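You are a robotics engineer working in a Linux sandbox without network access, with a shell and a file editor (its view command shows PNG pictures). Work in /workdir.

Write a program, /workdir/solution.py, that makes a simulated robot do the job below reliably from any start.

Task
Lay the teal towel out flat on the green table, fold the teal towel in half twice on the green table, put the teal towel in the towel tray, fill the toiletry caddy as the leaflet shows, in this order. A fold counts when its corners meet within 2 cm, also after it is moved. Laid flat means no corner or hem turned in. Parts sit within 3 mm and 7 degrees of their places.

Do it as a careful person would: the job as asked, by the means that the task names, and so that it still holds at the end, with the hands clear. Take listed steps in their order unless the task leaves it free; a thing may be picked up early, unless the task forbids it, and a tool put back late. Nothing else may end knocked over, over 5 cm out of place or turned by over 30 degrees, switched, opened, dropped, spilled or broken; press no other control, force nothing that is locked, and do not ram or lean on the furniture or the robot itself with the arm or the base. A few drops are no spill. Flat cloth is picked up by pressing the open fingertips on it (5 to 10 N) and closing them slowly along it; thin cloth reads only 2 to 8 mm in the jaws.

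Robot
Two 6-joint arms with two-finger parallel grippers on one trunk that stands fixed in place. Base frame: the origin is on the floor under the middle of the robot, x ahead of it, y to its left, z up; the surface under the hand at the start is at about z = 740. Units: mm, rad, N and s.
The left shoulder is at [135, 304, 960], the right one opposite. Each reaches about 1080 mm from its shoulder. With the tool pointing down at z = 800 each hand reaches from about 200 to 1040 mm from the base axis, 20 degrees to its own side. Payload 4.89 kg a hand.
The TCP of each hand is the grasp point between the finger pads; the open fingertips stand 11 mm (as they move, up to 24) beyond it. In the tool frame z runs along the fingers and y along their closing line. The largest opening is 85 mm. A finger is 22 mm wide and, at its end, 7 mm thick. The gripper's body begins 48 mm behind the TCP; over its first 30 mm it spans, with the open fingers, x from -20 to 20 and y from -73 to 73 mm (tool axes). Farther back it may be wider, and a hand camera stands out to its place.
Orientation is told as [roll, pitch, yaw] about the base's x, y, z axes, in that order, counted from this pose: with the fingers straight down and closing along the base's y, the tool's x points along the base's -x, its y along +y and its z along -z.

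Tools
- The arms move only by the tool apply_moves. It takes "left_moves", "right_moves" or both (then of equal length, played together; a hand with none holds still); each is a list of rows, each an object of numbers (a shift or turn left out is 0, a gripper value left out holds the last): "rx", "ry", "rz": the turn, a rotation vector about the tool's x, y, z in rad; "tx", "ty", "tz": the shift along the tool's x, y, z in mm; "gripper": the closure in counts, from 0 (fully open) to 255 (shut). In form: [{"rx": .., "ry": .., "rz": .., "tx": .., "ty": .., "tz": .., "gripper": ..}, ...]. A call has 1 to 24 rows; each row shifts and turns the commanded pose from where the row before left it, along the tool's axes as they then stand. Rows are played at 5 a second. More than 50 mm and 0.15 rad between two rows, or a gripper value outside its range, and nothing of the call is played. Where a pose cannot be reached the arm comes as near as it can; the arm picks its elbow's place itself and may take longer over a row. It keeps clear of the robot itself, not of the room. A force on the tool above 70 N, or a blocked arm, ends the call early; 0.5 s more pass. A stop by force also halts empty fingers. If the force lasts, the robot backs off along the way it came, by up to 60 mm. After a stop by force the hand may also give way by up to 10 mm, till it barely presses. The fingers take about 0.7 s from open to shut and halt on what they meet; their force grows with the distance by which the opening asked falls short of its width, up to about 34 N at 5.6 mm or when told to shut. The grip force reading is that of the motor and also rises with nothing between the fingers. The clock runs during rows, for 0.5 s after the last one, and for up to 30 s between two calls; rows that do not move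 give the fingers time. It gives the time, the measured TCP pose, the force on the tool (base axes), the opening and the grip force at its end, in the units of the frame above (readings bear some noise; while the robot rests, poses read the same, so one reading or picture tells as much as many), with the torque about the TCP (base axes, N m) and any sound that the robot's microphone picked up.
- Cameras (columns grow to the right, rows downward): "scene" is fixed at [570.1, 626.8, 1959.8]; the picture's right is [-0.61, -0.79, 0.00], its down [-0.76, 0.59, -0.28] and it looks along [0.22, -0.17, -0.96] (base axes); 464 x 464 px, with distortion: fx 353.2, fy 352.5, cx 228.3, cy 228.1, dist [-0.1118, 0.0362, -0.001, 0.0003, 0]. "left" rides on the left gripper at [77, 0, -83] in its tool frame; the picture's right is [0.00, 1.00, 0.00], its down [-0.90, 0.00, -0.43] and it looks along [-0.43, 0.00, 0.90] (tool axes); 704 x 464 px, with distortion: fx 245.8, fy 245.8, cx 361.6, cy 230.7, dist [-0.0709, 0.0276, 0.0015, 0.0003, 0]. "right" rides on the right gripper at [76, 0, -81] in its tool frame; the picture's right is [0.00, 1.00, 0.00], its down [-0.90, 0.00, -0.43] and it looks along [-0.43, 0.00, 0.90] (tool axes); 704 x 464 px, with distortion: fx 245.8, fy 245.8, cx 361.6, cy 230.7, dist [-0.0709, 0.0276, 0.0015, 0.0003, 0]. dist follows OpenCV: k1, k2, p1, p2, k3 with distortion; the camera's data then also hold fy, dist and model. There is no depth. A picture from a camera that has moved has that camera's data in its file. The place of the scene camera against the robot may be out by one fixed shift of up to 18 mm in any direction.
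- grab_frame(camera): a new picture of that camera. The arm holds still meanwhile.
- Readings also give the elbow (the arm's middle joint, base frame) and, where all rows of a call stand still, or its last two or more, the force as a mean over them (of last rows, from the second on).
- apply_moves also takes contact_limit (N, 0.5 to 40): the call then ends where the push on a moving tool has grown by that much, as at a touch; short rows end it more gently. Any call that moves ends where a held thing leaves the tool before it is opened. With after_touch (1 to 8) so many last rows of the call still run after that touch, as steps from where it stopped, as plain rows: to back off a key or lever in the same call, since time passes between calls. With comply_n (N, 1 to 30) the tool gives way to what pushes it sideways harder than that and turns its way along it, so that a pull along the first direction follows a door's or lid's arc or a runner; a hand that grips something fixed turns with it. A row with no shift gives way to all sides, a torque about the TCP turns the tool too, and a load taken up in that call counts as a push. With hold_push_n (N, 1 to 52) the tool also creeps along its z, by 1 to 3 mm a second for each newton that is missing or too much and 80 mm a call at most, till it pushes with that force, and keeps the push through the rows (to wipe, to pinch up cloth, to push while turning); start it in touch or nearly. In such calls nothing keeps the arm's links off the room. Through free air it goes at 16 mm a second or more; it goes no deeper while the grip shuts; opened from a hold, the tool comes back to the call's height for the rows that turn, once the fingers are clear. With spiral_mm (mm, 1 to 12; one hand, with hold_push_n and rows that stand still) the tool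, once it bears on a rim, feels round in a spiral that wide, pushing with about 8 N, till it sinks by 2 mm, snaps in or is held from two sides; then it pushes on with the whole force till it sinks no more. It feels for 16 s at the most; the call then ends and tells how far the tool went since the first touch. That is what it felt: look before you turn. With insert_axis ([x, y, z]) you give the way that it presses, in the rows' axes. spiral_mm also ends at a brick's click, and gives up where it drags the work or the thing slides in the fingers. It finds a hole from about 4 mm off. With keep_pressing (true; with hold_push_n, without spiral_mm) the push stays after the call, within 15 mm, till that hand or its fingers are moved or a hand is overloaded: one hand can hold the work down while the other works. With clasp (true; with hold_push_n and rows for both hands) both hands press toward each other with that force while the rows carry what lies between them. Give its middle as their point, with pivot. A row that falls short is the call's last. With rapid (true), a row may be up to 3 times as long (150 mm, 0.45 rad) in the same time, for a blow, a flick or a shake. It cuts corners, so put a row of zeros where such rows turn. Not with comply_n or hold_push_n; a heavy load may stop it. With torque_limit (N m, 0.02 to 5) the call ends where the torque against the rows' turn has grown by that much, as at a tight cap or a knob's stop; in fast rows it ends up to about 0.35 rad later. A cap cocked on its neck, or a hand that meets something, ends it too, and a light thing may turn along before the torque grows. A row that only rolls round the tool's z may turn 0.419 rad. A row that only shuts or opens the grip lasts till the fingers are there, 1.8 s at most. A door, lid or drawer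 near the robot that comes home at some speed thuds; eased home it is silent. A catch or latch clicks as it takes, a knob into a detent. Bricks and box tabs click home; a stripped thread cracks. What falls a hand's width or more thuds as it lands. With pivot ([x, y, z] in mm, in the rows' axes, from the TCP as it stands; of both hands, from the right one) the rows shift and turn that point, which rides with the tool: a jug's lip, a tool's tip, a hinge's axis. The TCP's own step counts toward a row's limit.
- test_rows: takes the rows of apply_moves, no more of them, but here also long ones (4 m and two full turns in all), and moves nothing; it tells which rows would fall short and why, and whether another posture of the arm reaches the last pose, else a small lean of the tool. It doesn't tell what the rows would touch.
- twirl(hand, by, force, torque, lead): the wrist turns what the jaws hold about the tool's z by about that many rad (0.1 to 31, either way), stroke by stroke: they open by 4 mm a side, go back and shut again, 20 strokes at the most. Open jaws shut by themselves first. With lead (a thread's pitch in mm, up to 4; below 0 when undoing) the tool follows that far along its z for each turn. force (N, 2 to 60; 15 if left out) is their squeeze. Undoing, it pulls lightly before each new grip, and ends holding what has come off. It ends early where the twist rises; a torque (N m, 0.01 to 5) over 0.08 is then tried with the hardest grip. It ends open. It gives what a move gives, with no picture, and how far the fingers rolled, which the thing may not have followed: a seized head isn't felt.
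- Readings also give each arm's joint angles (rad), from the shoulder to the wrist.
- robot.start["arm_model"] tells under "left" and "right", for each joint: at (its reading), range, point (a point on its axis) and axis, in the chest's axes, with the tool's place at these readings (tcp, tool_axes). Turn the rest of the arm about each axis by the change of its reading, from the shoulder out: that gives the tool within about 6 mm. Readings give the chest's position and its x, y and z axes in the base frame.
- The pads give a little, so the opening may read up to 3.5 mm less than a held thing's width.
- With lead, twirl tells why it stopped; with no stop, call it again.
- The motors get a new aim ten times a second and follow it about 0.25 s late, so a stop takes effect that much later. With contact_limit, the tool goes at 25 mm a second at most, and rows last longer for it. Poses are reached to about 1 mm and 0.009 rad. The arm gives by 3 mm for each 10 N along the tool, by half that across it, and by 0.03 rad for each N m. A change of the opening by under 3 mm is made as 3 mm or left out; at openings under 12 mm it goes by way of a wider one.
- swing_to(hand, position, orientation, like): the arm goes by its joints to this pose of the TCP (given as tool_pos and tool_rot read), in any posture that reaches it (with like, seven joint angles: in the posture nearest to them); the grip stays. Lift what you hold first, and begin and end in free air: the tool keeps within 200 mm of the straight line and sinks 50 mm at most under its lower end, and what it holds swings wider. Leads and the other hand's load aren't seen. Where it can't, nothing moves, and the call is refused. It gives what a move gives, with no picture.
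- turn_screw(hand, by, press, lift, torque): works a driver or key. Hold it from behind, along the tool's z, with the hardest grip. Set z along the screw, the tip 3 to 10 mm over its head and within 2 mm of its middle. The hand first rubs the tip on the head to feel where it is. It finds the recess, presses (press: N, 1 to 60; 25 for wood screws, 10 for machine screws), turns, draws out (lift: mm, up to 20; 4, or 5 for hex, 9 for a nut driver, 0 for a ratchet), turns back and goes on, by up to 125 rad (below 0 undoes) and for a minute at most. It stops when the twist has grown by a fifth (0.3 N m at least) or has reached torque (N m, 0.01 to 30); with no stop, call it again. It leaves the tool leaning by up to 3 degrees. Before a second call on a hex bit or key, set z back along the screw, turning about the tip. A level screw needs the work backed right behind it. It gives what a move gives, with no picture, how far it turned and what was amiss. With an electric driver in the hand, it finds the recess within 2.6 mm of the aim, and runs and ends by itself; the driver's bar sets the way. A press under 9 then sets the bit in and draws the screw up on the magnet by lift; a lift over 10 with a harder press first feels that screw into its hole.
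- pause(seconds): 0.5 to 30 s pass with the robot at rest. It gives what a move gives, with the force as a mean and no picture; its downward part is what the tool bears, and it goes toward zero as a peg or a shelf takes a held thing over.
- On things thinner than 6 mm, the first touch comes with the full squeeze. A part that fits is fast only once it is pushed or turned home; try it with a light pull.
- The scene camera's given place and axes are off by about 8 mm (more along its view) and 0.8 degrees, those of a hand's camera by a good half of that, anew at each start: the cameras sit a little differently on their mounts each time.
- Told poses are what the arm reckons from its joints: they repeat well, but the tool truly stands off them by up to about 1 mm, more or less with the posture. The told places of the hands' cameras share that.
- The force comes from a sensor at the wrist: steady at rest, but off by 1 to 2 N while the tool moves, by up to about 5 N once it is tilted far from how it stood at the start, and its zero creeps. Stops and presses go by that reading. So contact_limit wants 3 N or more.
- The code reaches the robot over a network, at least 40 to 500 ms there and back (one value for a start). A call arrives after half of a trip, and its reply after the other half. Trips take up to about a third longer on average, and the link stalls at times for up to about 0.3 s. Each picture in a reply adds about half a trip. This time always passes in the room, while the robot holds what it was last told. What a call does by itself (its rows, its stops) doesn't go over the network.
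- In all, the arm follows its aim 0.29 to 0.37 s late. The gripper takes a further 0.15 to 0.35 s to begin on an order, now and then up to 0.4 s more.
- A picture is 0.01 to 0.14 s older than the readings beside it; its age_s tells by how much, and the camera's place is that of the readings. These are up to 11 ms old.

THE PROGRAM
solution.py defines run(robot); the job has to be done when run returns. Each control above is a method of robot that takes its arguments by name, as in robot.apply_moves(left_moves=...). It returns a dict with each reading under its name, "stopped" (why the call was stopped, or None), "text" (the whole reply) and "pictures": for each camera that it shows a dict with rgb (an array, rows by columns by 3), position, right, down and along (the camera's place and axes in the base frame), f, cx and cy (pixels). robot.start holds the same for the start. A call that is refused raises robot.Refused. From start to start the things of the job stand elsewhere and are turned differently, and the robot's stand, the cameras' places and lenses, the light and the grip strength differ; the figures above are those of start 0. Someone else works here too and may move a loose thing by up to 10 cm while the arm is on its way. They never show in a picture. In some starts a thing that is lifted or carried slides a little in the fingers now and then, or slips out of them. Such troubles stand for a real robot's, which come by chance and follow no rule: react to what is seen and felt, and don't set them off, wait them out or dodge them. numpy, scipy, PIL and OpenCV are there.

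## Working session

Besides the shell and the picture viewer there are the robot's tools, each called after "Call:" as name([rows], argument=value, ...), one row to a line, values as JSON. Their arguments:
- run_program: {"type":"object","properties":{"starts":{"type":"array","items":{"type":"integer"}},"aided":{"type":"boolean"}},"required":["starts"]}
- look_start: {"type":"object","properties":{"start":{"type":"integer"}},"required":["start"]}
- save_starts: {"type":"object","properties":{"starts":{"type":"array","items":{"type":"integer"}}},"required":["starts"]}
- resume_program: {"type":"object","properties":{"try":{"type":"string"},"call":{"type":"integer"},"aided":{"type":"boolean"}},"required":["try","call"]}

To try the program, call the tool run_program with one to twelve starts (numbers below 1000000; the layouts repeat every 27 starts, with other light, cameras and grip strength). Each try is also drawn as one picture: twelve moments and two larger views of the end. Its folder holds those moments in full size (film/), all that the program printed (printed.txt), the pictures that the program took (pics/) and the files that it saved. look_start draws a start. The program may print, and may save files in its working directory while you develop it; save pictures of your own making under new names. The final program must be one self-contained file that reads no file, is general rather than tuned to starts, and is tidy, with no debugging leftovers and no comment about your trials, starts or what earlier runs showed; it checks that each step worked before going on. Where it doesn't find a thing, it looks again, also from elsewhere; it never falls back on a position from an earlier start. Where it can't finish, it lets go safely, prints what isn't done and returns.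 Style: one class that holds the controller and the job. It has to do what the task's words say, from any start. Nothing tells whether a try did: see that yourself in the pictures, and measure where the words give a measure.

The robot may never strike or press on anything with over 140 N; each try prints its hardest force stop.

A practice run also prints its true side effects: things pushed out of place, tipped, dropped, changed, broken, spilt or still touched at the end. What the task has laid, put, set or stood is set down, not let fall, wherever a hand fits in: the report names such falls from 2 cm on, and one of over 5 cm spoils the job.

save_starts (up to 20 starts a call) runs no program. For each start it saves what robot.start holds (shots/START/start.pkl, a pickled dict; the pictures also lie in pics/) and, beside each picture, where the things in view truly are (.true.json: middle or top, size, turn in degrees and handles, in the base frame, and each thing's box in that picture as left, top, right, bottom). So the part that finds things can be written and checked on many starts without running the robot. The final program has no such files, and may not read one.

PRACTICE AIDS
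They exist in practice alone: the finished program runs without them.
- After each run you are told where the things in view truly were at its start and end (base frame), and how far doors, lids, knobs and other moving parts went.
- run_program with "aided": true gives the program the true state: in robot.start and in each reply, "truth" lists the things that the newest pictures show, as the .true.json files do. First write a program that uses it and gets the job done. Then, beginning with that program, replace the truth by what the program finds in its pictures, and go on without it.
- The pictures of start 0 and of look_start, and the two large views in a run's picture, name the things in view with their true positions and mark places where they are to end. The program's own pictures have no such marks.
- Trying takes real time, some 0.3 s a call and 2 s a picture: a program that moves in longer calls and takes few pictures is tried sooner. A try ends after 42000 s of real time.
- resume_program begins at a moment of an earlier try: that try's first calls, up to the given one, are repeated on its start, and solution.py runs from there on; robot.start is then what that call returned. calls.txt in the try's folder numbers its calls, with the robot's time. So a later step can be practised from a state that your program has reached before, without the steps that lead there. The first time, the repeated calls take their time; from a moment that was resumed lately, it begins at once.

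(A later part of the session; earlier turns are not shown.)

```bash
cd /workdir; sed -n 1,310p src/30_towel.py
```

```text
    # ------------------------------------------------------------ seeing the towel

    def overview(self, centre, span=420, spread=70):
        """Two pictures from above a point of the table, their long side across the table."""
        views = []
        for side in (-1, 1):
            target = self.world(centre + np.array([side * spread, 0]))
            turn = wrap(self.heading - azimuth('left', target) - .2)
            if posture('left', *self.pose('left'))[2] < turn - PI / 2 and turn > .4:
                turn -= PI
            views.append(self.look_at(target, span, turn))
        return views

    def find_edge(self):
        """Set the table's near edge exactly, from the left hand's camera."""
        for centre in ((0, 130), (0, 60), (0, 220)):
            views = self.overview(np.array(centre), 330)
            top = largest(ndimage.binary_opening(share(views, ('table', 'teal'), self.world(MAP)) > .5, iterations=2))
            edge = MAP[top.argmax(0), np.arange(MAP.shape[1])]
            edge = edge[(np.abs(edge[:, 0]) < 200) & (np.abs(edge[:, 1]) < 80)]
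            if len(edge) > 150:
                du, dv, u, v = cv2.fitLine(edge.astype(np.float32), cv2.DIST_HUBER, 0, .01, .01).ravel()
                self.origin, self.heading = self.world((0, v - u * dv / du - .7))[:2], self.heading - math.atan(dv / du)
                return
        raise RuntimeError("the table's edge was not found")

    def see_towel(self, centre, span, layers):
        """The towel's shape; also notes what else takes up room on the table."""
        self.withdraw()
        for offset in ((0, 0), (0, -60), (260, 0), (-160, 0)):
            views = self.overview(np.add(centre, offset), span)
            bare, teal = (share(views, colours, self.world(MAP, layers * LAYER - 2)) for colours in (('table', 'grey'), ('teal',)))
            other = share(views, set(PALETTE) - {'table', 'grey', 'teal'}, self.world(MAP))
            taken = ndimage.binary_opening(((self.clearance < 0) & (bare < .4)) | (other > .6), iterations=2) & (MAP[..., 1] > 8)
            self.clearance = MAP_PITCH * (ndimage.distance_transform_edt(~taken) - ndimage.distance_transform_edt(taken))
            shape = trace(teal > .55)
            if shape:
                return shape
        raise RuntimeError('the towel was not found')

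    def corner_near(self, views, point, within, layers=1):
        """The towel's corner that lies next to a point."""
        shape = trace(share(views, ['teal'], self.world(MAP, layers * LAYER - 2)) > .55)
        corners = [corner for corner in (shape.corners if shape else []) if norm(corner.point - point) < within]
        if not corners:
            raise RuntimeError('a corner of the towel is not where it should be')
        return min(corners, key=lambda corner: corner.flaw + norm(corner.point - point) / 6), shape

    @staticmethod
    def rectangle(shape):
        """The shape's corners nearest to those of the box around it: near and far toward -u, near and far toward u."""
        box = cv2.boxPoints(cv2.minAreaRect(shape.line.astype(np.float32)))
        box = [box[(box @ way).argmax()] for way in ((-1, -1), (-1, 1), (1, -1), (1, 1))]
        return [min(shape.corners + [Corner(point, None, 99)], key=lambda corner: norm(corner.point - point) + 40 * (corner.flaw == 99))
                for point in box]

    def is_flat(self, shape):
        a, b, c, d = corners = self.rectangle(shape)
        sides = np.array([norm(one.point - other.point) for one, other in ((a, c), (b, d), (a, b), (c, d))])
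        return (max(corner.flaw for corner in corners) < 13 and shape.area > .965 * TOWEL_WIDTH * TOWEL_LENGTH
                and np.abs(sides - np.repeat([TOWEL_WIDTH, TOWEL_LENGTH], 2)).max() < 14
                and shape.line[:, 1].min() > 2 and self.room(shape.line).min() > -6)

    @staticmethod
    def is_folded(shape, folds, slack):
        """Whether the outline is a full rectangle of the size after so many folds; a layer that is out of place enlarges it."""
        sides = np.sort(cv2.minAreaRect(shape.line.astype(np.float32))[1])
        excess = sides - FOLDED_SIZES[folds]
        return excess.max() < slack and excess.min() > -8 - slack and shape.area > (.9 - slack / 150) * sides.prod()

    def look_from(self, lens, target, first):
        """A picture from a low place, given as u, v and height, with the fingers above the camera."""
        sight = np.subtract(target, lens)
        toward = self.heading - np.clip(bearing(sight), .8, 2.3)
        axes = attitude(toward, (1.35 + .65 * math.atan2(sight[2], norm(sight[:2]))) * unit(toward))
        position = self.world(lens[:2], lens[2]) - axes @ (77, 0, -83)
        position += next((rise for rise in range(0, 110, 5) if self.fits((position + rise * UP, axes))), 110) * UP
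        self.move(*[{'left': (position + 110 * UP, axes)}] * first, {'left': (position, axes)}, step=30, opening=85, rest=2)
        return self.look()

    def loose_corners(self, shape):
        """The visible corners of the twice folded towel, from the lowest up: where hems end in most views from the side."""
        corner = self.rectangle(shape)[2].point
        lenses = [np.r_[corner - max(80, (corner[1] + 35) / math.sin(way)) * unit(way), 9] for way in np.linspace(.52, 2.62, 7)]
        lenses += [np.r_[corner - 100 * unit(way), 40] for way in (2.9, 2.1, 1.3)]
        views = [self.look_from(lens, np.r_[corner, 9], index in (0, 7)) for index, lens in enumerate(lenses)]
        self.rise(190)
        cells = np.mgrid[-34:26, -14:40, 1:34].reshape(3, -1).T + np.r_[corner, 0]
        votes, shown = map(np.array, zip(*(hem_ends(view, self.world(cells[:, :2], cells[:, 2])) for view in views)))
        found = []
        while len(found) < 4 and votes.mean(0).max() > .64:
            best = votes.mean(0).argmax()
            votes[(norm((shown - shown[:, best, None]) / (3, 2.2)) < 1) | (norm(cells - cells[best]) < 4.6)] = 0
            found.append(cells[best])
        return np.array(sorted(found, key=lambda cell: cell[2]))

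    def corner_gap(self, shape):
        """The widest gap between the loose corners, as they lie and as they will lie once the towel has been carried.

        A corner that lies too far under the others is not to be seen.
        """
        corners = self.loose_corners(shape)
        if len(corners) < 4:
            return math.inf
        now, later = (norm(points - points[:, None]).max() for points in (corners[:, :2], corners[:, :2] + LAYER_CREEP))
        return max(now - 1, later)

    # ------------------------------------------------------------ room on the table

    def room(self, points):
        """The distance from points of the table to the nearest thing on it other than the towel."""
        cells = np.round((points - MAP[0, 0]) / MAP_PITCH).astype(int).clip(0, np.subtract(MAP.shape[1::-1], 1))
        return self.clearance[cells[..., 1], cells[..., 0]]

    def fits(self, pose, margin=8):
        """Whether a hand at this pose keeps clear of the things on the table; the leaflet at the back is tall."""
        hull = pose[0] + HAND_HULL @ pose[1].T
        points = self.on_table(hull)
        exposed = (hull[:, 2] < self.table_z + TRAY_HEIGHT + margin) | (points[:, 1] > 490)
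        return (self.room(points[exposed]).min(initial=999) > margin
                and all(self.gap_to_others(None, point[None, :2], point[2] - margin) > margin for point in hull))

    def choose_spot(self, size, nearest, farthest, merit, turns=np.linspace(-.12, .12, 9)):
        """Where to draw a cloth of some size onto the table, by free room and by merit(at).

        The spot is its near corner toward -u and its turn; at(x, y) gives a point of the cloth for all spots.
        """
        u, v, turn = (axis.ravel() for axis in np.meshgrid(np.arange(-260, -60, 3.0), np.arange(nearest, farthest, 6.0), turns))
        corners = np.c_[u, v + size[0] * np.maximum(-turn, 0)]

        def at(x, y):
            return corners + x * unit(turn) + y * unit(turn + PI / 2)

        rim = [at(x, y) for x in (0, size[0]) for y in np.arange(size[1], -farthest, -12)]
        rim += [at(x, size[1]) for x in np.arange(0, size[0], 20)]
        room = self.room(np.array(rim)).min(0)
        best = (np.minimum(room, 24) + 6 * np.minimum(room - 7, 0) + merit(at) - 50 * np.abs(turn)).argmax()
        return np.r_[corners[best], turn[best]]

    def strain(self, hand, points, easy):
        """How far points of the table lie beyond a distance from an arm's base."""
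        return np.maximum(distance(hand, self.world(points)) - easy, 0)

    def flat_spot(self):
        return self.choose_spot((TOWEL_WIDTH, TOWEL_LENGTH + 8), 28, 50, lambda at: (
            at(0, 0)[:, 1] / 30 - (self.strain('right', at(INSET, 0), 990) / 20) ** 2 - (np.maximum(at(INSET, 0)[:, 1] - 46, 0) / 8) ** 2
            - (self.strain('left', at(TOWEL_WIDTH - INSET, 385), 1020) / 20) ** 2))

    def ease_of_side_grip(self, grips):
        """How well the right hand can pinch at these points of the table, by room for it and by its reach."""
        tall = np.array([self.on_table(pose) for pose, _ in self.last_seen.values() if pose[2] > self.table_z + 45] + [(0, 1e4)])
        gap = outside(tall - grips[:, None] + (32, 0), (110, 70)).min(1) - 15
        return 2 * np.minimum(gap, 14) + 2 * np.minimum(self.room(grips), 44) - self.strain('right', grips, 975) ** 2 / 40

    def fold_spot(self):
        """Where to make the first fold, so that the right hand can take its side edge for the second."""
        return self.choose_spot((TOWEL_WIDTH + 6, 240), 14, 15, lambda at: (
            self.ease_of_side_grip(at(16, 172) - at(0, 0) * (0, 1) - (0, OVERHANG)) - at(0, 0)[:, 1] / 6))

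    def lane_edge(self, depth):
        """The least u at which cloth can be laid on the table, from its near edge to some depth."""
        return self.choose_spot((210, depth), 30, 31, lambda at: -at(0, 0)[:, 0] / 5, [0])[0]

    # ------------------------------------------------------------ handling cloth

    def tip(self, hand):
        """A hand's fingertips as u, v and height over the table."""
        position, axes = self.pose(hand)
        tip = position + TIP * axes[:, 2]
        return np.r_[self.on_table(tip), tip[2] - self.table_z]

    def has_cloth(self, hand):
        return 1.2 < self.opening(hand) < 20

    def square(self, right, left, height, back=0.0, lean=.2):
        """Both hands at two points, closing across the table or turned back from that."""
        tip = self.world(left, height)
        for more in np.arange(0, .6, .02):
            pose = aim('left', tip, self.heading + PI + back + more, azimuth('left', tip))
            if -MAX_WRIST < posture('left', *pose)[2] < 1:
                break
        return {'right': outward('right', self.world(right, height), lean, back * .94), 'left': pose}

    def withdraw(self):
        """Take the empty right hand out of the way, at first straight back from the other arm."""
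        position, axes = self.pose('right')
        if self.tip('right')[0] > -550 and not self.has_cloth('right'):
            back = raised(position[:2] - 70 * unit(azimuth('right', position)), max(position[2], self.table_z + 185))
            self.move({'right': (back, axes)}, {'right': outward('right', self.world((-620, 330), 300), .5)}, rest=0)

    def carry(self, *stations, **options):
        arrived = self.move(*stations, **options)
        if not all(map(self.has_cloth, stations[0])) or 'left the tool' in (self.reading['stopped'] or ''):
            raise RuntimeError('the towel slipped from the fingers')
        if not arrived:
            raise RuntimeError('an arm was held up')

    def span(self):
        return norm(self.tip('left') - self.tip('right'))

    def tauten(self, hand, station):
        """Draw one hand toward its pose in a station till the cloth between the hands is taut; gives their distance."""
        self.move({hand: station[hand]}, step=5, contact_limit=3.5)
        return self.span()

    def pinch(self, poses, opening=35, corner=None, heap=22, creep=0.0, forces=(7,)):
        """Pinch up cloth at poses, given by hand, whose fingertips are on the table, if a corner is still there.

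        The forces are tried in turn; a light one takes only the top layer.
        """
        def lifted(height):
            return {hand: (position + (height + 11 * norm(axes[:2, 2])) * UP, axes) for hand, (position, axes) in poses.items()}

        if not self.move(lifted(130), opening=opening, rest=2):
            raise RuntimeError('an arm was held up')
        if corner is not None:
            self.corner_near([self.look()], corner, 9)
        closing = [{'gripper': round(count)} for count in (*np.linspace((85 - opening) * 3, 210, 5), 255)]
        for force in forces:
            self.move(lifted(heap + 8), step=30, opening=opening)
            for hand in poses:
                self.move({hand: lifted(-6)[hand]}, step=min(force + 1, 5), contact_limit=min(force + 1, 4), rest=0)
                if self.tip(hand)[2] > heap:
                    raise RuntimeError('the fingers met something other than the towel')
            if creep:
                self.shift(poses, raised(creep * unit(self.heading), 0), hold_push_n=force)
            self.play({hand: closing + [{}] * 3 for hand in poses}, hold_push_n=force)
            if all(map(self.has_cloth, poses)):
                return
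        raise RuntimeError('the fingers did not catch the towel')

    def let_go(self, hands, opening=45):
        self.set_fingers(hands, opening)
        self.shift(hands, 90 * UP, step=25, rest=0)

    def put_down(self):
        """Lay whatever cloth the hands hold along the free lane, and let go."""
        hands = [hand for hand in HANDS if self.has_cloth(hand)]
        if all(self.tip(hand)[2] < 62 for hand in hands):
            hands = []
        for hand in HANDS:
            if hand not in hands:
                self.set_fingers([hand], 45)
                self.shift([hand], max(150 - self.tip(hand)[2], 0) * UP, step=25, rest=0)
        if hands == ['right']:
            self.park('left')
        self.withdraw()
        if hands:
            width = min(self.span(), 200) * (len(hands) - 1)
            u = self.flat_spot()[0] + (TOWEL_WIDTH - width) / 2
            u -= self.strain('right', (u, 140), 1030) * ('right' in hands)
            start, height = self.tip(hands[0])[1], self.tip(hands[0])[2]
            path = [self.square((u, v), (u + width, v), z)
                    for v, z in ((start, max(height, 200)), (110, 550), (120, 490), (320, 280), (400, 30))]
            self.move(*({hand: station[hand] for hand in hands} for station in path), step=25)
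            self.let_go(hands)

    def end_grips(self, right, left, offset=0, height=0, lean=0.0):
        """The hands' poses for holding the two corners of the near end."""
        end = np.r_[right, bearing(left - right)]
        return self.square(*placed(end, [(INSET, 10), (norm(left - right) - INSET, 10)]) + (0, offset), height, -end[2], lean)

    def take_end(self, right, left):
        """Pinch up the two corners of the near end; gives the distance between the hands."""
        self.pinch(self.end_grips(right, left), corner=left)
        lean = norm(self.pose('right')[1][:2, 2])
        self.carry(self.end_grips(right, left, 25, 80, .2), self.end_grips(right, left, 10, 280, .2), step=35, rest=0)
        return norm(left - right) - 2 * INSET + 8 * lean

    def drape(self, spot, width):
        """Hang the towel beyond the near edge and start drawing it over that edge toward a spot.

        Without a width between the hands, it is found by drawing them apart. Gives held(y, height):
        the hands' poses that keep the towel straight, y counted from the spot.
        """
        def held(y, height):
            grips = placed(spot, [(TOWEL_WIDTH - INSET - width, y + lead), (TOWEL_WIDTH - INSET, y)])
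            return self.square(*grips, height, -spot[2])

        lead, edge = 0, -placed(spot, (TOWEL_WIDTH / 2, 0))[1]
        known, width = width, width or self.span()
        self.carry(held(edge - 85, 425), step=30, rest=2)
        if not known:
            width = 285
            width = self.tauten('right', held(edge - 85, 425)) - 6
        self.carry(*(held(edge + y, height) for y, height in ((-85, 300), (-45, 245), (15, 165), (215, 105))), step=30, rest=2)
        across = np.arange(TOWEL_WIDTH - 90, TOWEL_WIDTH + 60)
        points = placed(spot, np.stack(np.meshgrid(across, edge + np.arange(25, 45, 4)), -1))
        covered = share([self.look()], ['teal'], self.world(points, 10)).mean(0) > .5
        if covered.any():
            lead = np.clip(width * (across[covered].max() - TOWEL_WIDTH) / 200, -45, 45)
        return held

    # ------------------------------------------------------------ laying the towel flat

    def free_end(self, shape):
        """The right and the left corner of a short edge that faces the robot within reach, if there is one.

        The right one is set in a little where the board leaves the hand no room.
        """
        ends = []
        for (right, left), inset in itertools.product(itertools.permutations(shape.corners, 2), (0, 6, 12)):
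            edge = left.point - right.point
            end = right.point + inset * unit(bearing(edge)), left.point
            if (shape.area > .6 * TOWEL_WIDTH * TOWEL_LENGTH and -25 < norm(edge) - TOWEL_WIDTH < 15 and edge[0] > .85 * norm(edge)
                    and max(left.flaw, right.flaw) < 14 and (left.inward + right.inward)[1] > 1 and min(left.point[1], right.point[1]) > 1
                    and not self.strain('right', right.point, 1050) and not self.strain('left', left.point, 960)
                    and all(self.fits(pose, 0) for pose in self.end_grips(*end).values())):
                ends.append((left.flaw + right.flaw + inset, len(ends), end))
```

```bash
cd /workdir; sed -n 311,600p src/30_towel.py; cat src/35_job.py
```

```text
        return min(ends)[2] if ends else None

    def spread(self, width=None):
        """Draw the towel that both hands hold by a short edge out over the table, and let go."""
        spot = self.flat_spot()
        if not width:
            spot[0] -= self.strain('right', placed(spot, (40, 386)), 1045)
        held = self.drape(spot, width)
        self.carry(held(340, 55), held(386, 12), step=25, rest=2)
        self.let_go(HANDS, 35)

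    def first_grip(self, shape, skip):
        """A pose for pinching up a crumpled towel: inside a sharp corner if there is room, else well inside its rim."""
        rim = (shape.line + .45 * (shape.line.mean(0) - shape.line))[::20]
        points = [corner.point + 44 * corner.inward for corner in sorted(shape.corners, key=lambda corner: corner.flaw) if corner.flaw < 12]
        points += sorted(rim, key=lambda point: -norm(point - rim.mean(0)))
        points = [point for point in points if point[1] > 30 and cv2.pointPolygonTest(np.float32(shape.line), point.tolist(), True) > 16]
        poses = []
        for point in points:
            rolls = [0] + [PI / 2, -PI / 2, PI] * (not self.strain('left', point, 915))
            options = (outward('left', self.world(point), 0, roll) for roll in rolls if not self.strain('left', point, 1050))
            poses += itertools.islice(filter(self.fits, options), 1)
        if poses:
            return poses[skip % len(poses)]
        return outward('left', self.world(min(points or rim, key=lambda point: norm(point - (0, 200)))))

    def find_tail(self, centre):
        """The lowest tip of the towel that hangs near a point in the air, from two level pictures; None if it is not seen."""
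        ahead = raised(unit(azimuth('right', centre)), 0)
        aside = np.cross(UP, ahead)
        curtain = centre + grid(0, 200, 1.5) @ np.array([aside, UP])
        rays = []
        for side in (-80, 80):
            self.move({'right': outward('right', centre - 230 * ahead + side * aside - 60 * UP, 1.75, .35)}, opening=85, rest=5)
            view = self.look('right')
            rays.append([(view['position'], tip) for tip in lowest_tips(sample(view, view['tint'], curtain)[..., 0] < -.11, curtain)])
        crossings = [crossing(*pair) for pair in itertools.product(*rays)]
        return min(crossings, key=lambda found: found[0][2] + 5 * found[1] + .3 * norm((found[0] - centre)[:2]), default=[None])[0]

    def take_tail(self, hang):
        """Hang the towel from the left hand over a point and clamp its lowest tip, a corner, with the right.

        The fingers miss a tip that faces them broadside, so the towel is turned between tries.
        """
        height = 400
        for attempt in range(4):
            self.carry({'left': outward('left', self.world(hang, 850), 0, attempt % 2 * PI / 2)}, step=30, rest=4)
            tail = self.find_tail(self.world(hang, height))
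            if tail is None or tail[2] < self.table_z + 330:
                height = 900 - height
                continue
            position, axes = outward('right', tail + (2 + 4 * attempt) * UP, 1.85, .35)
            wanted = position + 22 * axes[:, 2]
            position = within_reach('right', wanted, axes)[0]
            self.shift(['left'], position - wanted, step=6, rest=3)
            self.move({'right': (position - 100 * axes[:, 2], axes)}, {'right': (position, axes)}, step=25)
            self.set_fingers(['right'], 0)
            if self.has_cloth('right'):
                return
            self.move({'right': (position - 140 * axes[:, 2] + 20 * UP, axes)}, opening=85, rest=0)
        raise RuntimeError("the towel's lowest corner was not caught")

    def open_out(self, shape, attempt):
        """Get hold of a diagonal and draw the two corners that hang below it onto the table; go on with one of them."""
        self.pinch({'left': self.first_grip(shape, attempt)}, 45, heap=55, forces=(2, 4, 8)[min(attempt, 2):])
        end = np.array([self.flat_spot()[0] + 35, 360, -.35])
        hang = np.array([end[0] + 100, 200])
        hang[0] -= self.strain('right', hang, 1030)
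        start = self.tip('left')[:2]
        self.carry(*({'left': outward('left', self.world(*station))}
                     for station in ((start, 130), ((start + hang) / 2, 480), (hang, 700))), step=35, rest=0)
        self.take_tail(hang)

        def held(back, height, width):
            return {'right': outward('right', self.world(placed(end, (0, -back)), height), .2),
                    'left': outward('left', self.world(placed(end, (width, -back)), height))}

        self.carry(held(250, 420, self.span() - 30), held(250, 380, self.span() - 30), step=25, rest=4)
        width = self.tauten('left', held(250, 380, 500)) - 12
        self.carry(*(held(back, height, width) for back, height in ((250, 370), (250, 290), (200, 230), (70, 115), (0, 55))), step=25)
        self.let_go(['left'])
        if width > 420:
            self.take_flap()
        else:
            self.let_go(['right'])

    def take_flap(self):
        """With the left hand, take the corner that shares a short edge with the right hand's; then spread the towel."""
        right = self.tip('right')[:2]
        shape = trace(share(self.overview(right + (95, -255), 300, 40), ['teal'], self.world(MAP, 3)) > .55)
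        corners = [corner for corner in (shape.corners if shape else [])
                   if corner.flaw < 14 and 140 < norm(corner.point - right) < 295 and (right - corner.point)[1] > 100]
        if not corners:
            return self.let_go(['right'])
        corner = min(corners, key=lambda corner: corner.point[0] + 5 * corner.flaw)
        turn = bearing(corner.inward) - PI / 4
        left = corner.point + turned((10, INSET), turn)
        grip = self.square(right, left, 0, PI / 2 - turn)['left']
        if not self.fits(grip, 3):
            raise RuntimeError('there is no room for taking the corner')
        self.pinch({'left': grip})
        width = min(self.span(), 225)

        def held(offset, height, back):
            return {'right': outward('right', self.world(right + offset, height), .3),
                    'left': self.square(right, right + offset + width * unit(-back), height, back)['left']}

        self.carry({'left': self.square(right, left, 70, PI / 2 - turn)['left'], 'right': self.pose('right')},
                   held((20, -10), 200, .42 * PI), held((25, -70), 380, .2 * PI), held((20, -220), 460, 0), step=30, rest=0)
        self.spread()

    # ------------------------------------------------------------ folding

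    def lower_edge(self, expected, within, layers):
        """The corner toward u of the edge that lies on the table, and that edge's turn, as a spot."""
        corner, shape = self.corner_near([self.look()], expected[:2], within, layers)
        offsets = turned(shape.line - corner.point, -expected[2])
        edge = shape.line[(offsets[:, 0] < -10) & (offsets[:, 0] > -200) & (np.abs(offsets[:, 1]) < 20)]
        if len(edge) < 10:
            raise RuntimeError("the towel's lower edge does not lie straight")
        return np.r_[corner.point, wrap(bearing(cv2.fitLine(np.float32(edge), cv2.DIST_WELSCH, 1, .01, .01).ravel()), PI)]

    def allowances(self, edge, spot):
        """How far the right and the left hand aim off in the first fold, for cloth that hangs askew, twisted or long.

        The upper layer is also set a little toward u: it has the longer way round the second fold.
        """
        right, left = (turned(self.tip(hand)[:2] - edge[:2], -edge[2]) for hand in ('right', 'left'))
        twist = np.clip(60 * (edge[2] - spot[2]), -3, 6)
        x = .15 * (right[0] + left[0] + TOWEL_WIDTH) + twist - 9
        y = 1.2 if self.strain('right', spot[:2], 960) else -2
        return np.array([(x - 4, y - .23 * (right[1] - 199)), (x, y - .23 * (left[1] - 209) - twist)])

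    def fold_across(self, end):
        """First fold: take the near corners, draw the towel over the table's edge and bring them back onto its far end."""
        spot = self.fold_spot()
        width = self.take_end(*end)
        held = self.drape(spot, width)
        for more in (0, 35):
            self.carry(held(285 + more, 200), held(250 + more, 175), held(215 + more, 165), step=25, rest=2)
            edge = self.lower_edge(np.r_[placed(spot, (TOWEL_WIDTH, 0)), spot[2]], 60, 1)
            if edge[1] > 5:
                break
        grips = self.allowances(edge, spot) - [(width, 0), (0, 0)]
        self.carry(*(self.square(*placed(edge, grips + (0, y)), height, -edge[2])
                     for y, height in ((211, 159), (137, 149), (80, 106), (45, 64), (26, 24))), step=20, rest=2)
        self.let_go(HANDS)
        return placed(edge, (-TOWEL_WIDTH / 2, TOWEL_LENGTH / 4))

    def slide(self, point, offset, opening=70):
        """Press lightly on something low at a point of the table, and slide it by an offset."""
        tip = self.world(point)
        yaw = self.heading + PI / 2 + PI * (not self.can_turn_to(tip[:2], self.heading + PI / 2))
        self.go(*aim('left', tip + 110 * UP, yaw, 0), opening=opening, rest=0)
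        self.go(*aim('left', tip + 38 * UP, yaw, 0), step=25)
        self.go(*aim('left', tip - 12 * UP, yaw, 0), step=4, contact_limit=3.5, rest=0)
        self.shift(['left'], self.world(offset) - self.world((0, 0)), step=12, hold_push_n=3, rest=2)
        self.shift(['left'], 90 * UP, step=25, rest=0)

    def sideways(self, point, height, degrees, lean, opening=0):
        """The left hand pointing along a direction of the table, one finger under the other, the lower one's tip at a point."""
        toward = self.heading - math.radians(degrees)
        axes = attitude(toward + PI / 2, lean * unit(toward))
        return {'left': (self.world(point, height) - axes @ (0, -math.copysign(opening / 2, axes[2, 1]), fingertip(opening)), axes)}

    def clamp(self, point, degrees, lean, run):
        """Clamp cloth that overhangs the table. The lower finger comes from below and stays still, so as not to rub it."""
        start = point - run * unit(math.radians(degrees))
        under = [self.sideways(point - (0, short), height, degrees, lean, 85) for short, height in ((8, -32), (0, -16), (0, -3))]
        if not (self.move(self.sideways(start, 110, degrees, .9, 85), self.sideways(start, -32, degrees, 1.2, 85), opening=85)
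                and self.move(*under, step=5, contact_limit=15)):
            self.shift(['left'], self.world((0, -30)) - self.world((0, 0)), step=10)
            raise RuntimeError('an arm was held up')
        for opening in (68, 48, 28, 0):
            self.move(self.sideways(point, 0, degrees, lean, max(opening, 8)), opening=opening)

    def take_side(self, shape):
        """Take the side edge of the once folded towel.

        A pinch would shift the loose corners against each other, so they are slid over the table's edge and clamped.
        """
        near, far, other, _ = (corner.point for corner in self.rectangle(shape))
        hem = shape.line[np.abs(shape.line[:, 0] - near[0] - 25) < 20, 1].min()
        offsets = np.array([(u, -OVERHANG - hem) for u in range(-30, 60, 2)])
        offset = offsets[(self.ease_of_side_grip(far + offsets + (12, -33)) - np.abs(offsets[:, 0]) / 5).argmax()]
        self.slide((near + other) / 2 + (0, 65), offset)
        corner, shape = self.corner_near(self.overview(far + offset + (50, -110), 270, 30), far + offset, 30, 2)
        side = shape.line[(np.abs(shape.line[:, 0] - corner.point[0]) < 40) & (np.abs(shape.line[:, 1] - 20) < 15)].mean(0)
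        spot = np.r_[corner.point, bearing(corner.point - side) - PI / 2]
        back = (spot[1] + 4) / math.cos(spot[2]) + 22 * math.tan(spot[2])
        if not 12 < far[1] - hem - back < 34:
            raise RuntimeError('the towel did not slide as far as it should')
        grip = placed(spot, (22, -back))
        degrees = next(degrees for degrees in range(85, 180)
                       if self.strain('left', grip - 266 * unit(math.radians(degrees)), NEAREST_WRIST))
        self.clamp(grip, degrees, 1.33, 34)
        pose = outward('right', self.world(placed(spot, (12, -33)), 6), .22, PI / 2 - .1)
        self.pinch({'right': pose}, 40, creep=5 * (norm(pose[1][:2, 2]) > .25))
        if self.opening('left') < 4 or self.opening('right') < 5:
            raise RuntimeError('the fingers caught only one layer')

    def fold_along(self, shape):
        """Second fold: take the side edge, turn the towel in the air, draw it over the table's edge and fold it."""
        u = self.lane_edge(215) + 36
        u -= self.strain('right', (u + 30, 90), 1060)
        self.take_side(shape)
        right = self.tip('right')[:2]
        width = self.span() - 3

        def held(at, height, back=0.0, degrees=140, lean=.7, nearer=0, lower=0):
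            left = at + turned((math.sqrt(width ** 2 - nearer ** 2 - lower ** 2), -nearer), -back)
            return {'right': self.square(at, left, height, back, .3)['right'], **self.sideways(left, height - lower, degrees, lean)}

        clear = right[0] + 75 - self.strain('right', right + (75, 0), 1045)
        self.carry(held(right + (30, 0), 70, PI / 2, 88, 1.15), step=20, rest=0)
        self.carry(held((clear, right[1]), 200, .45 * PI, 97, 1.0), held((clear, right[1] - 40), 305, .3 * PI, 120, .9),
                   held((u, -45), 310, 0, 150, .9, lower=20), step=30, rest=4)
        self.carry(*(held((u, v), height, nearer=nearer, lower=20 - nearer)
                     for v, height, nearer in ((-45, 230, 0), (45, 215, 2), (115, 195, 5), (255, 120, 14), (200, 112, 12))),
                   held((u, 158), 110, 0, 148, .75, 10, 6), step=22, rest=2)
        spot = np.array([u + width + 20, 48, 0])
        for within, arc in ((60, [(110, 104, 148, .75, 8), (70, 79, 155, .8, 9), (46, 53, 162, .85, 10)]), (28, [(29.5, 32, 165, .85, 12)])):
            spot += (self.lower_edge(spot, within, 2) - spot) * (1, 1, .5)
            self.carry(*(held(placed(spot, (-20.5 - width, y)), height, -spot[2], degrees, lean, nearer)
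                         for y, height, degrees, lean, nearer in arc), step=20, rest=2)
        self.set_fingers(['left'], 30)
        self.shift(['left'], -60 * self.pose('left')[1][:, 2] - 12 * UP, step=15, rest=0)
        self.let_go(HANDS)
        return placed(spot, (-TOWEL_LENGTH / 4, TOWEL_WIDTH / 4))

    # ------------------------------------------------------------ into the tray

    def find_tray(self):
        """The tray's middle and its turn, counted so that its short side runs about along u; None if it is not seen."""
        colours = set(PALETTE) - {'table', 'grey'}
        for centre in ((300, 210), (380, 210), (300, 120), (300, 320)):
            views = self.overview(np.array(centre), 380)
            low, high = (share(views, colours, self.world(MAP, height)) > .5 for height in (0, TRAY_HEIGHT))
            patch = largest(ndimage.binary_opening(low & high & (MAP[..., 0] > 0) & (np.abs(MAP[..., 1] - 250) < 246), iterations=3))
            if patch.any():
                middle, sides, degrees = cv2.minAreaRect(MAP[patch].astype(np.float32))
                if norm(np.sort(sides) - TRAY_INSIDE - 12) < 20:
                    return np.r_[middle, wrap(math.radians(degrees + 90 * (sides[0] > sides[1])), PI)]
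        return None

    def take_stack(self, shape, degrees):
        """Slide the folded towel's loose corners over the table's edge, clamp them from a direction and lift the towel."""
        corner = self.rectangle(shape)[2].point
        self.slide(corner + (-95, 65), (0, -39 - corner[1]))
        corner = self.corner_near(self.overview(corner * (1, 0) + (-40, 0), 240, 30), (corner[0], -36), 50, 2)[0].point
        if not -50 < corner[1] < -27:
            raise RuntimeError('the towel did not slide as far as it should')
        grip = np.array([corner[0] - 32, -2.5 + 11 * math.cos(math.radians(degrees))])
        self.clamp(grip, degrees, 1.2, 55)
        self.carry(*(self.sideways(grip + ahead * unit(2.4), height, degrees, 1.2)
                     for ahead, height in ((5, 40), (25, 90), (65, 165), (80, 245))), step=20)

    def put_in_tray(self, shape):
        """Lay the folded towel into the tray, on a curve that draws first its long and then its short edge straight."""
        tray = self.find_tray()
        if tray is None:
            raise RuntimeError('the towel tray was not found')

        def held(x, y, height, lean=1.2, back=0, opening=0):
            point = placed(tray, (x - 97, y - 128) + (54 - back) * unit(math.radians(slant)))
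            return self.sideways(point, height, math.degrees(tray[2]) + slant, lean, opening)

        for slant in range(58, 34, -2):
            if (posture('left', *held(56, 155, 200)['left'])[0] < MAX_STRETCH
                    or tray[2] + math.radians(slant) < self.heading - azimuth('left', self.world(tray[:2])) + .15):
                break
        self.take_stack(shape, 90 + slant)
        self.carry(held(12, 70, 235), held(12, 70, 228), step=30, rest=6)
        self.carry(*(held(*station) for station in (
            (33, 112, 228), (54, 155, 224), (56, 155, 195), (66, 130, 160), (76, 100, 130), (78, 66, 103),
            (62, 35, 78), (32, 12, 58, 1.1), (0, 0, 44, 1.05))), step=49, rest=2)
        for release in ((40, 1.05, 0, 40), (26, .85, 8, 45), (16, .6, 18, 50), (18, .4, 40, 60), (26, .3, 52, 60), (110, .3, 58, 60)):
            self.move(held(0, 0, *release), opening=release[3], step=14)
        return tray[:2]

    # ------------------------------------------------------------ the towel's part of the job

    def lies_in_tray(self, shape):
        tray = self.find_tray()
        return tray is not None and outside(turned(shape.line - tray[:2], -tray[2]), TRAY_INSIDE).max() < 6

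    def do_towel(self, rounds=60):
        """Look at the towel and take the step that its state calls for, till it lies folded in the tray.

        A poor fold is made anew; each time, the next one is judged a little less strictly.
        """
        folds, lays, mishaps, slack = 0, 0, 0, 6.0
        for _ in range(rounds):
            shape = self.see_towel(*self.towel_view)
            self.towel_view = WHOLE_LANE
            stowed = folds == 2 and shape.line[:, 0].max() > 200
            if folds and not self.is_folded(shape, folds, slack + 10 * stowed):
                shape = self.see_towel(shape.line.mean(0), 330, 2 * folds + stowed)
                if not self.is_folded(shape, folds, slack + 10 * stowed):
                    print(f'Folding again: the outline after fold {folds} is not neat.')
                    folds, slack = 0, slack + 1
                    continue
            gap = self.corner_gap(shape) if folds == 2 and not stowed else 0
            if gap > 16 + slack / 4:
                print(f'Folding again: the corners lie {gap:.0f} mm apart.' if gap < math.inf else 'Folding again: a corner is hidden.')
                folds, slack = 0, slack + 1
            if stowed and self.lies_in_tray(shape):
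                return
            end = self.free_end(shape)
            if stowed or mishaps > 2:
                folds, end = 0, None
            try:
                if folds == 2:
                    self.towel_view = self.put_in_tray(shape), 300, 5
                elif folds == 1:
                    self.towel_view, folds = (self.fold_along(shape), 260, 4), 2
                elif end and self.is_flat(shape):
                    self.towel_view, folds, lays = (self.fold_across(end), 330, 2), 1, 0
                elif end and lays < 3:
                    lays += 1
                    self.spread(self.take_end(*end))
                else:
                    lays = 0
                    self.open_out(shape, mishaps)
                mishaps = 0
            except RuntimeError as mishap:
                print(f'Trying again: {mishap}.')
                mishaps += 1
                self.put_down()
        raise RuntimeError('the towel does not lie folded in its tray')
```

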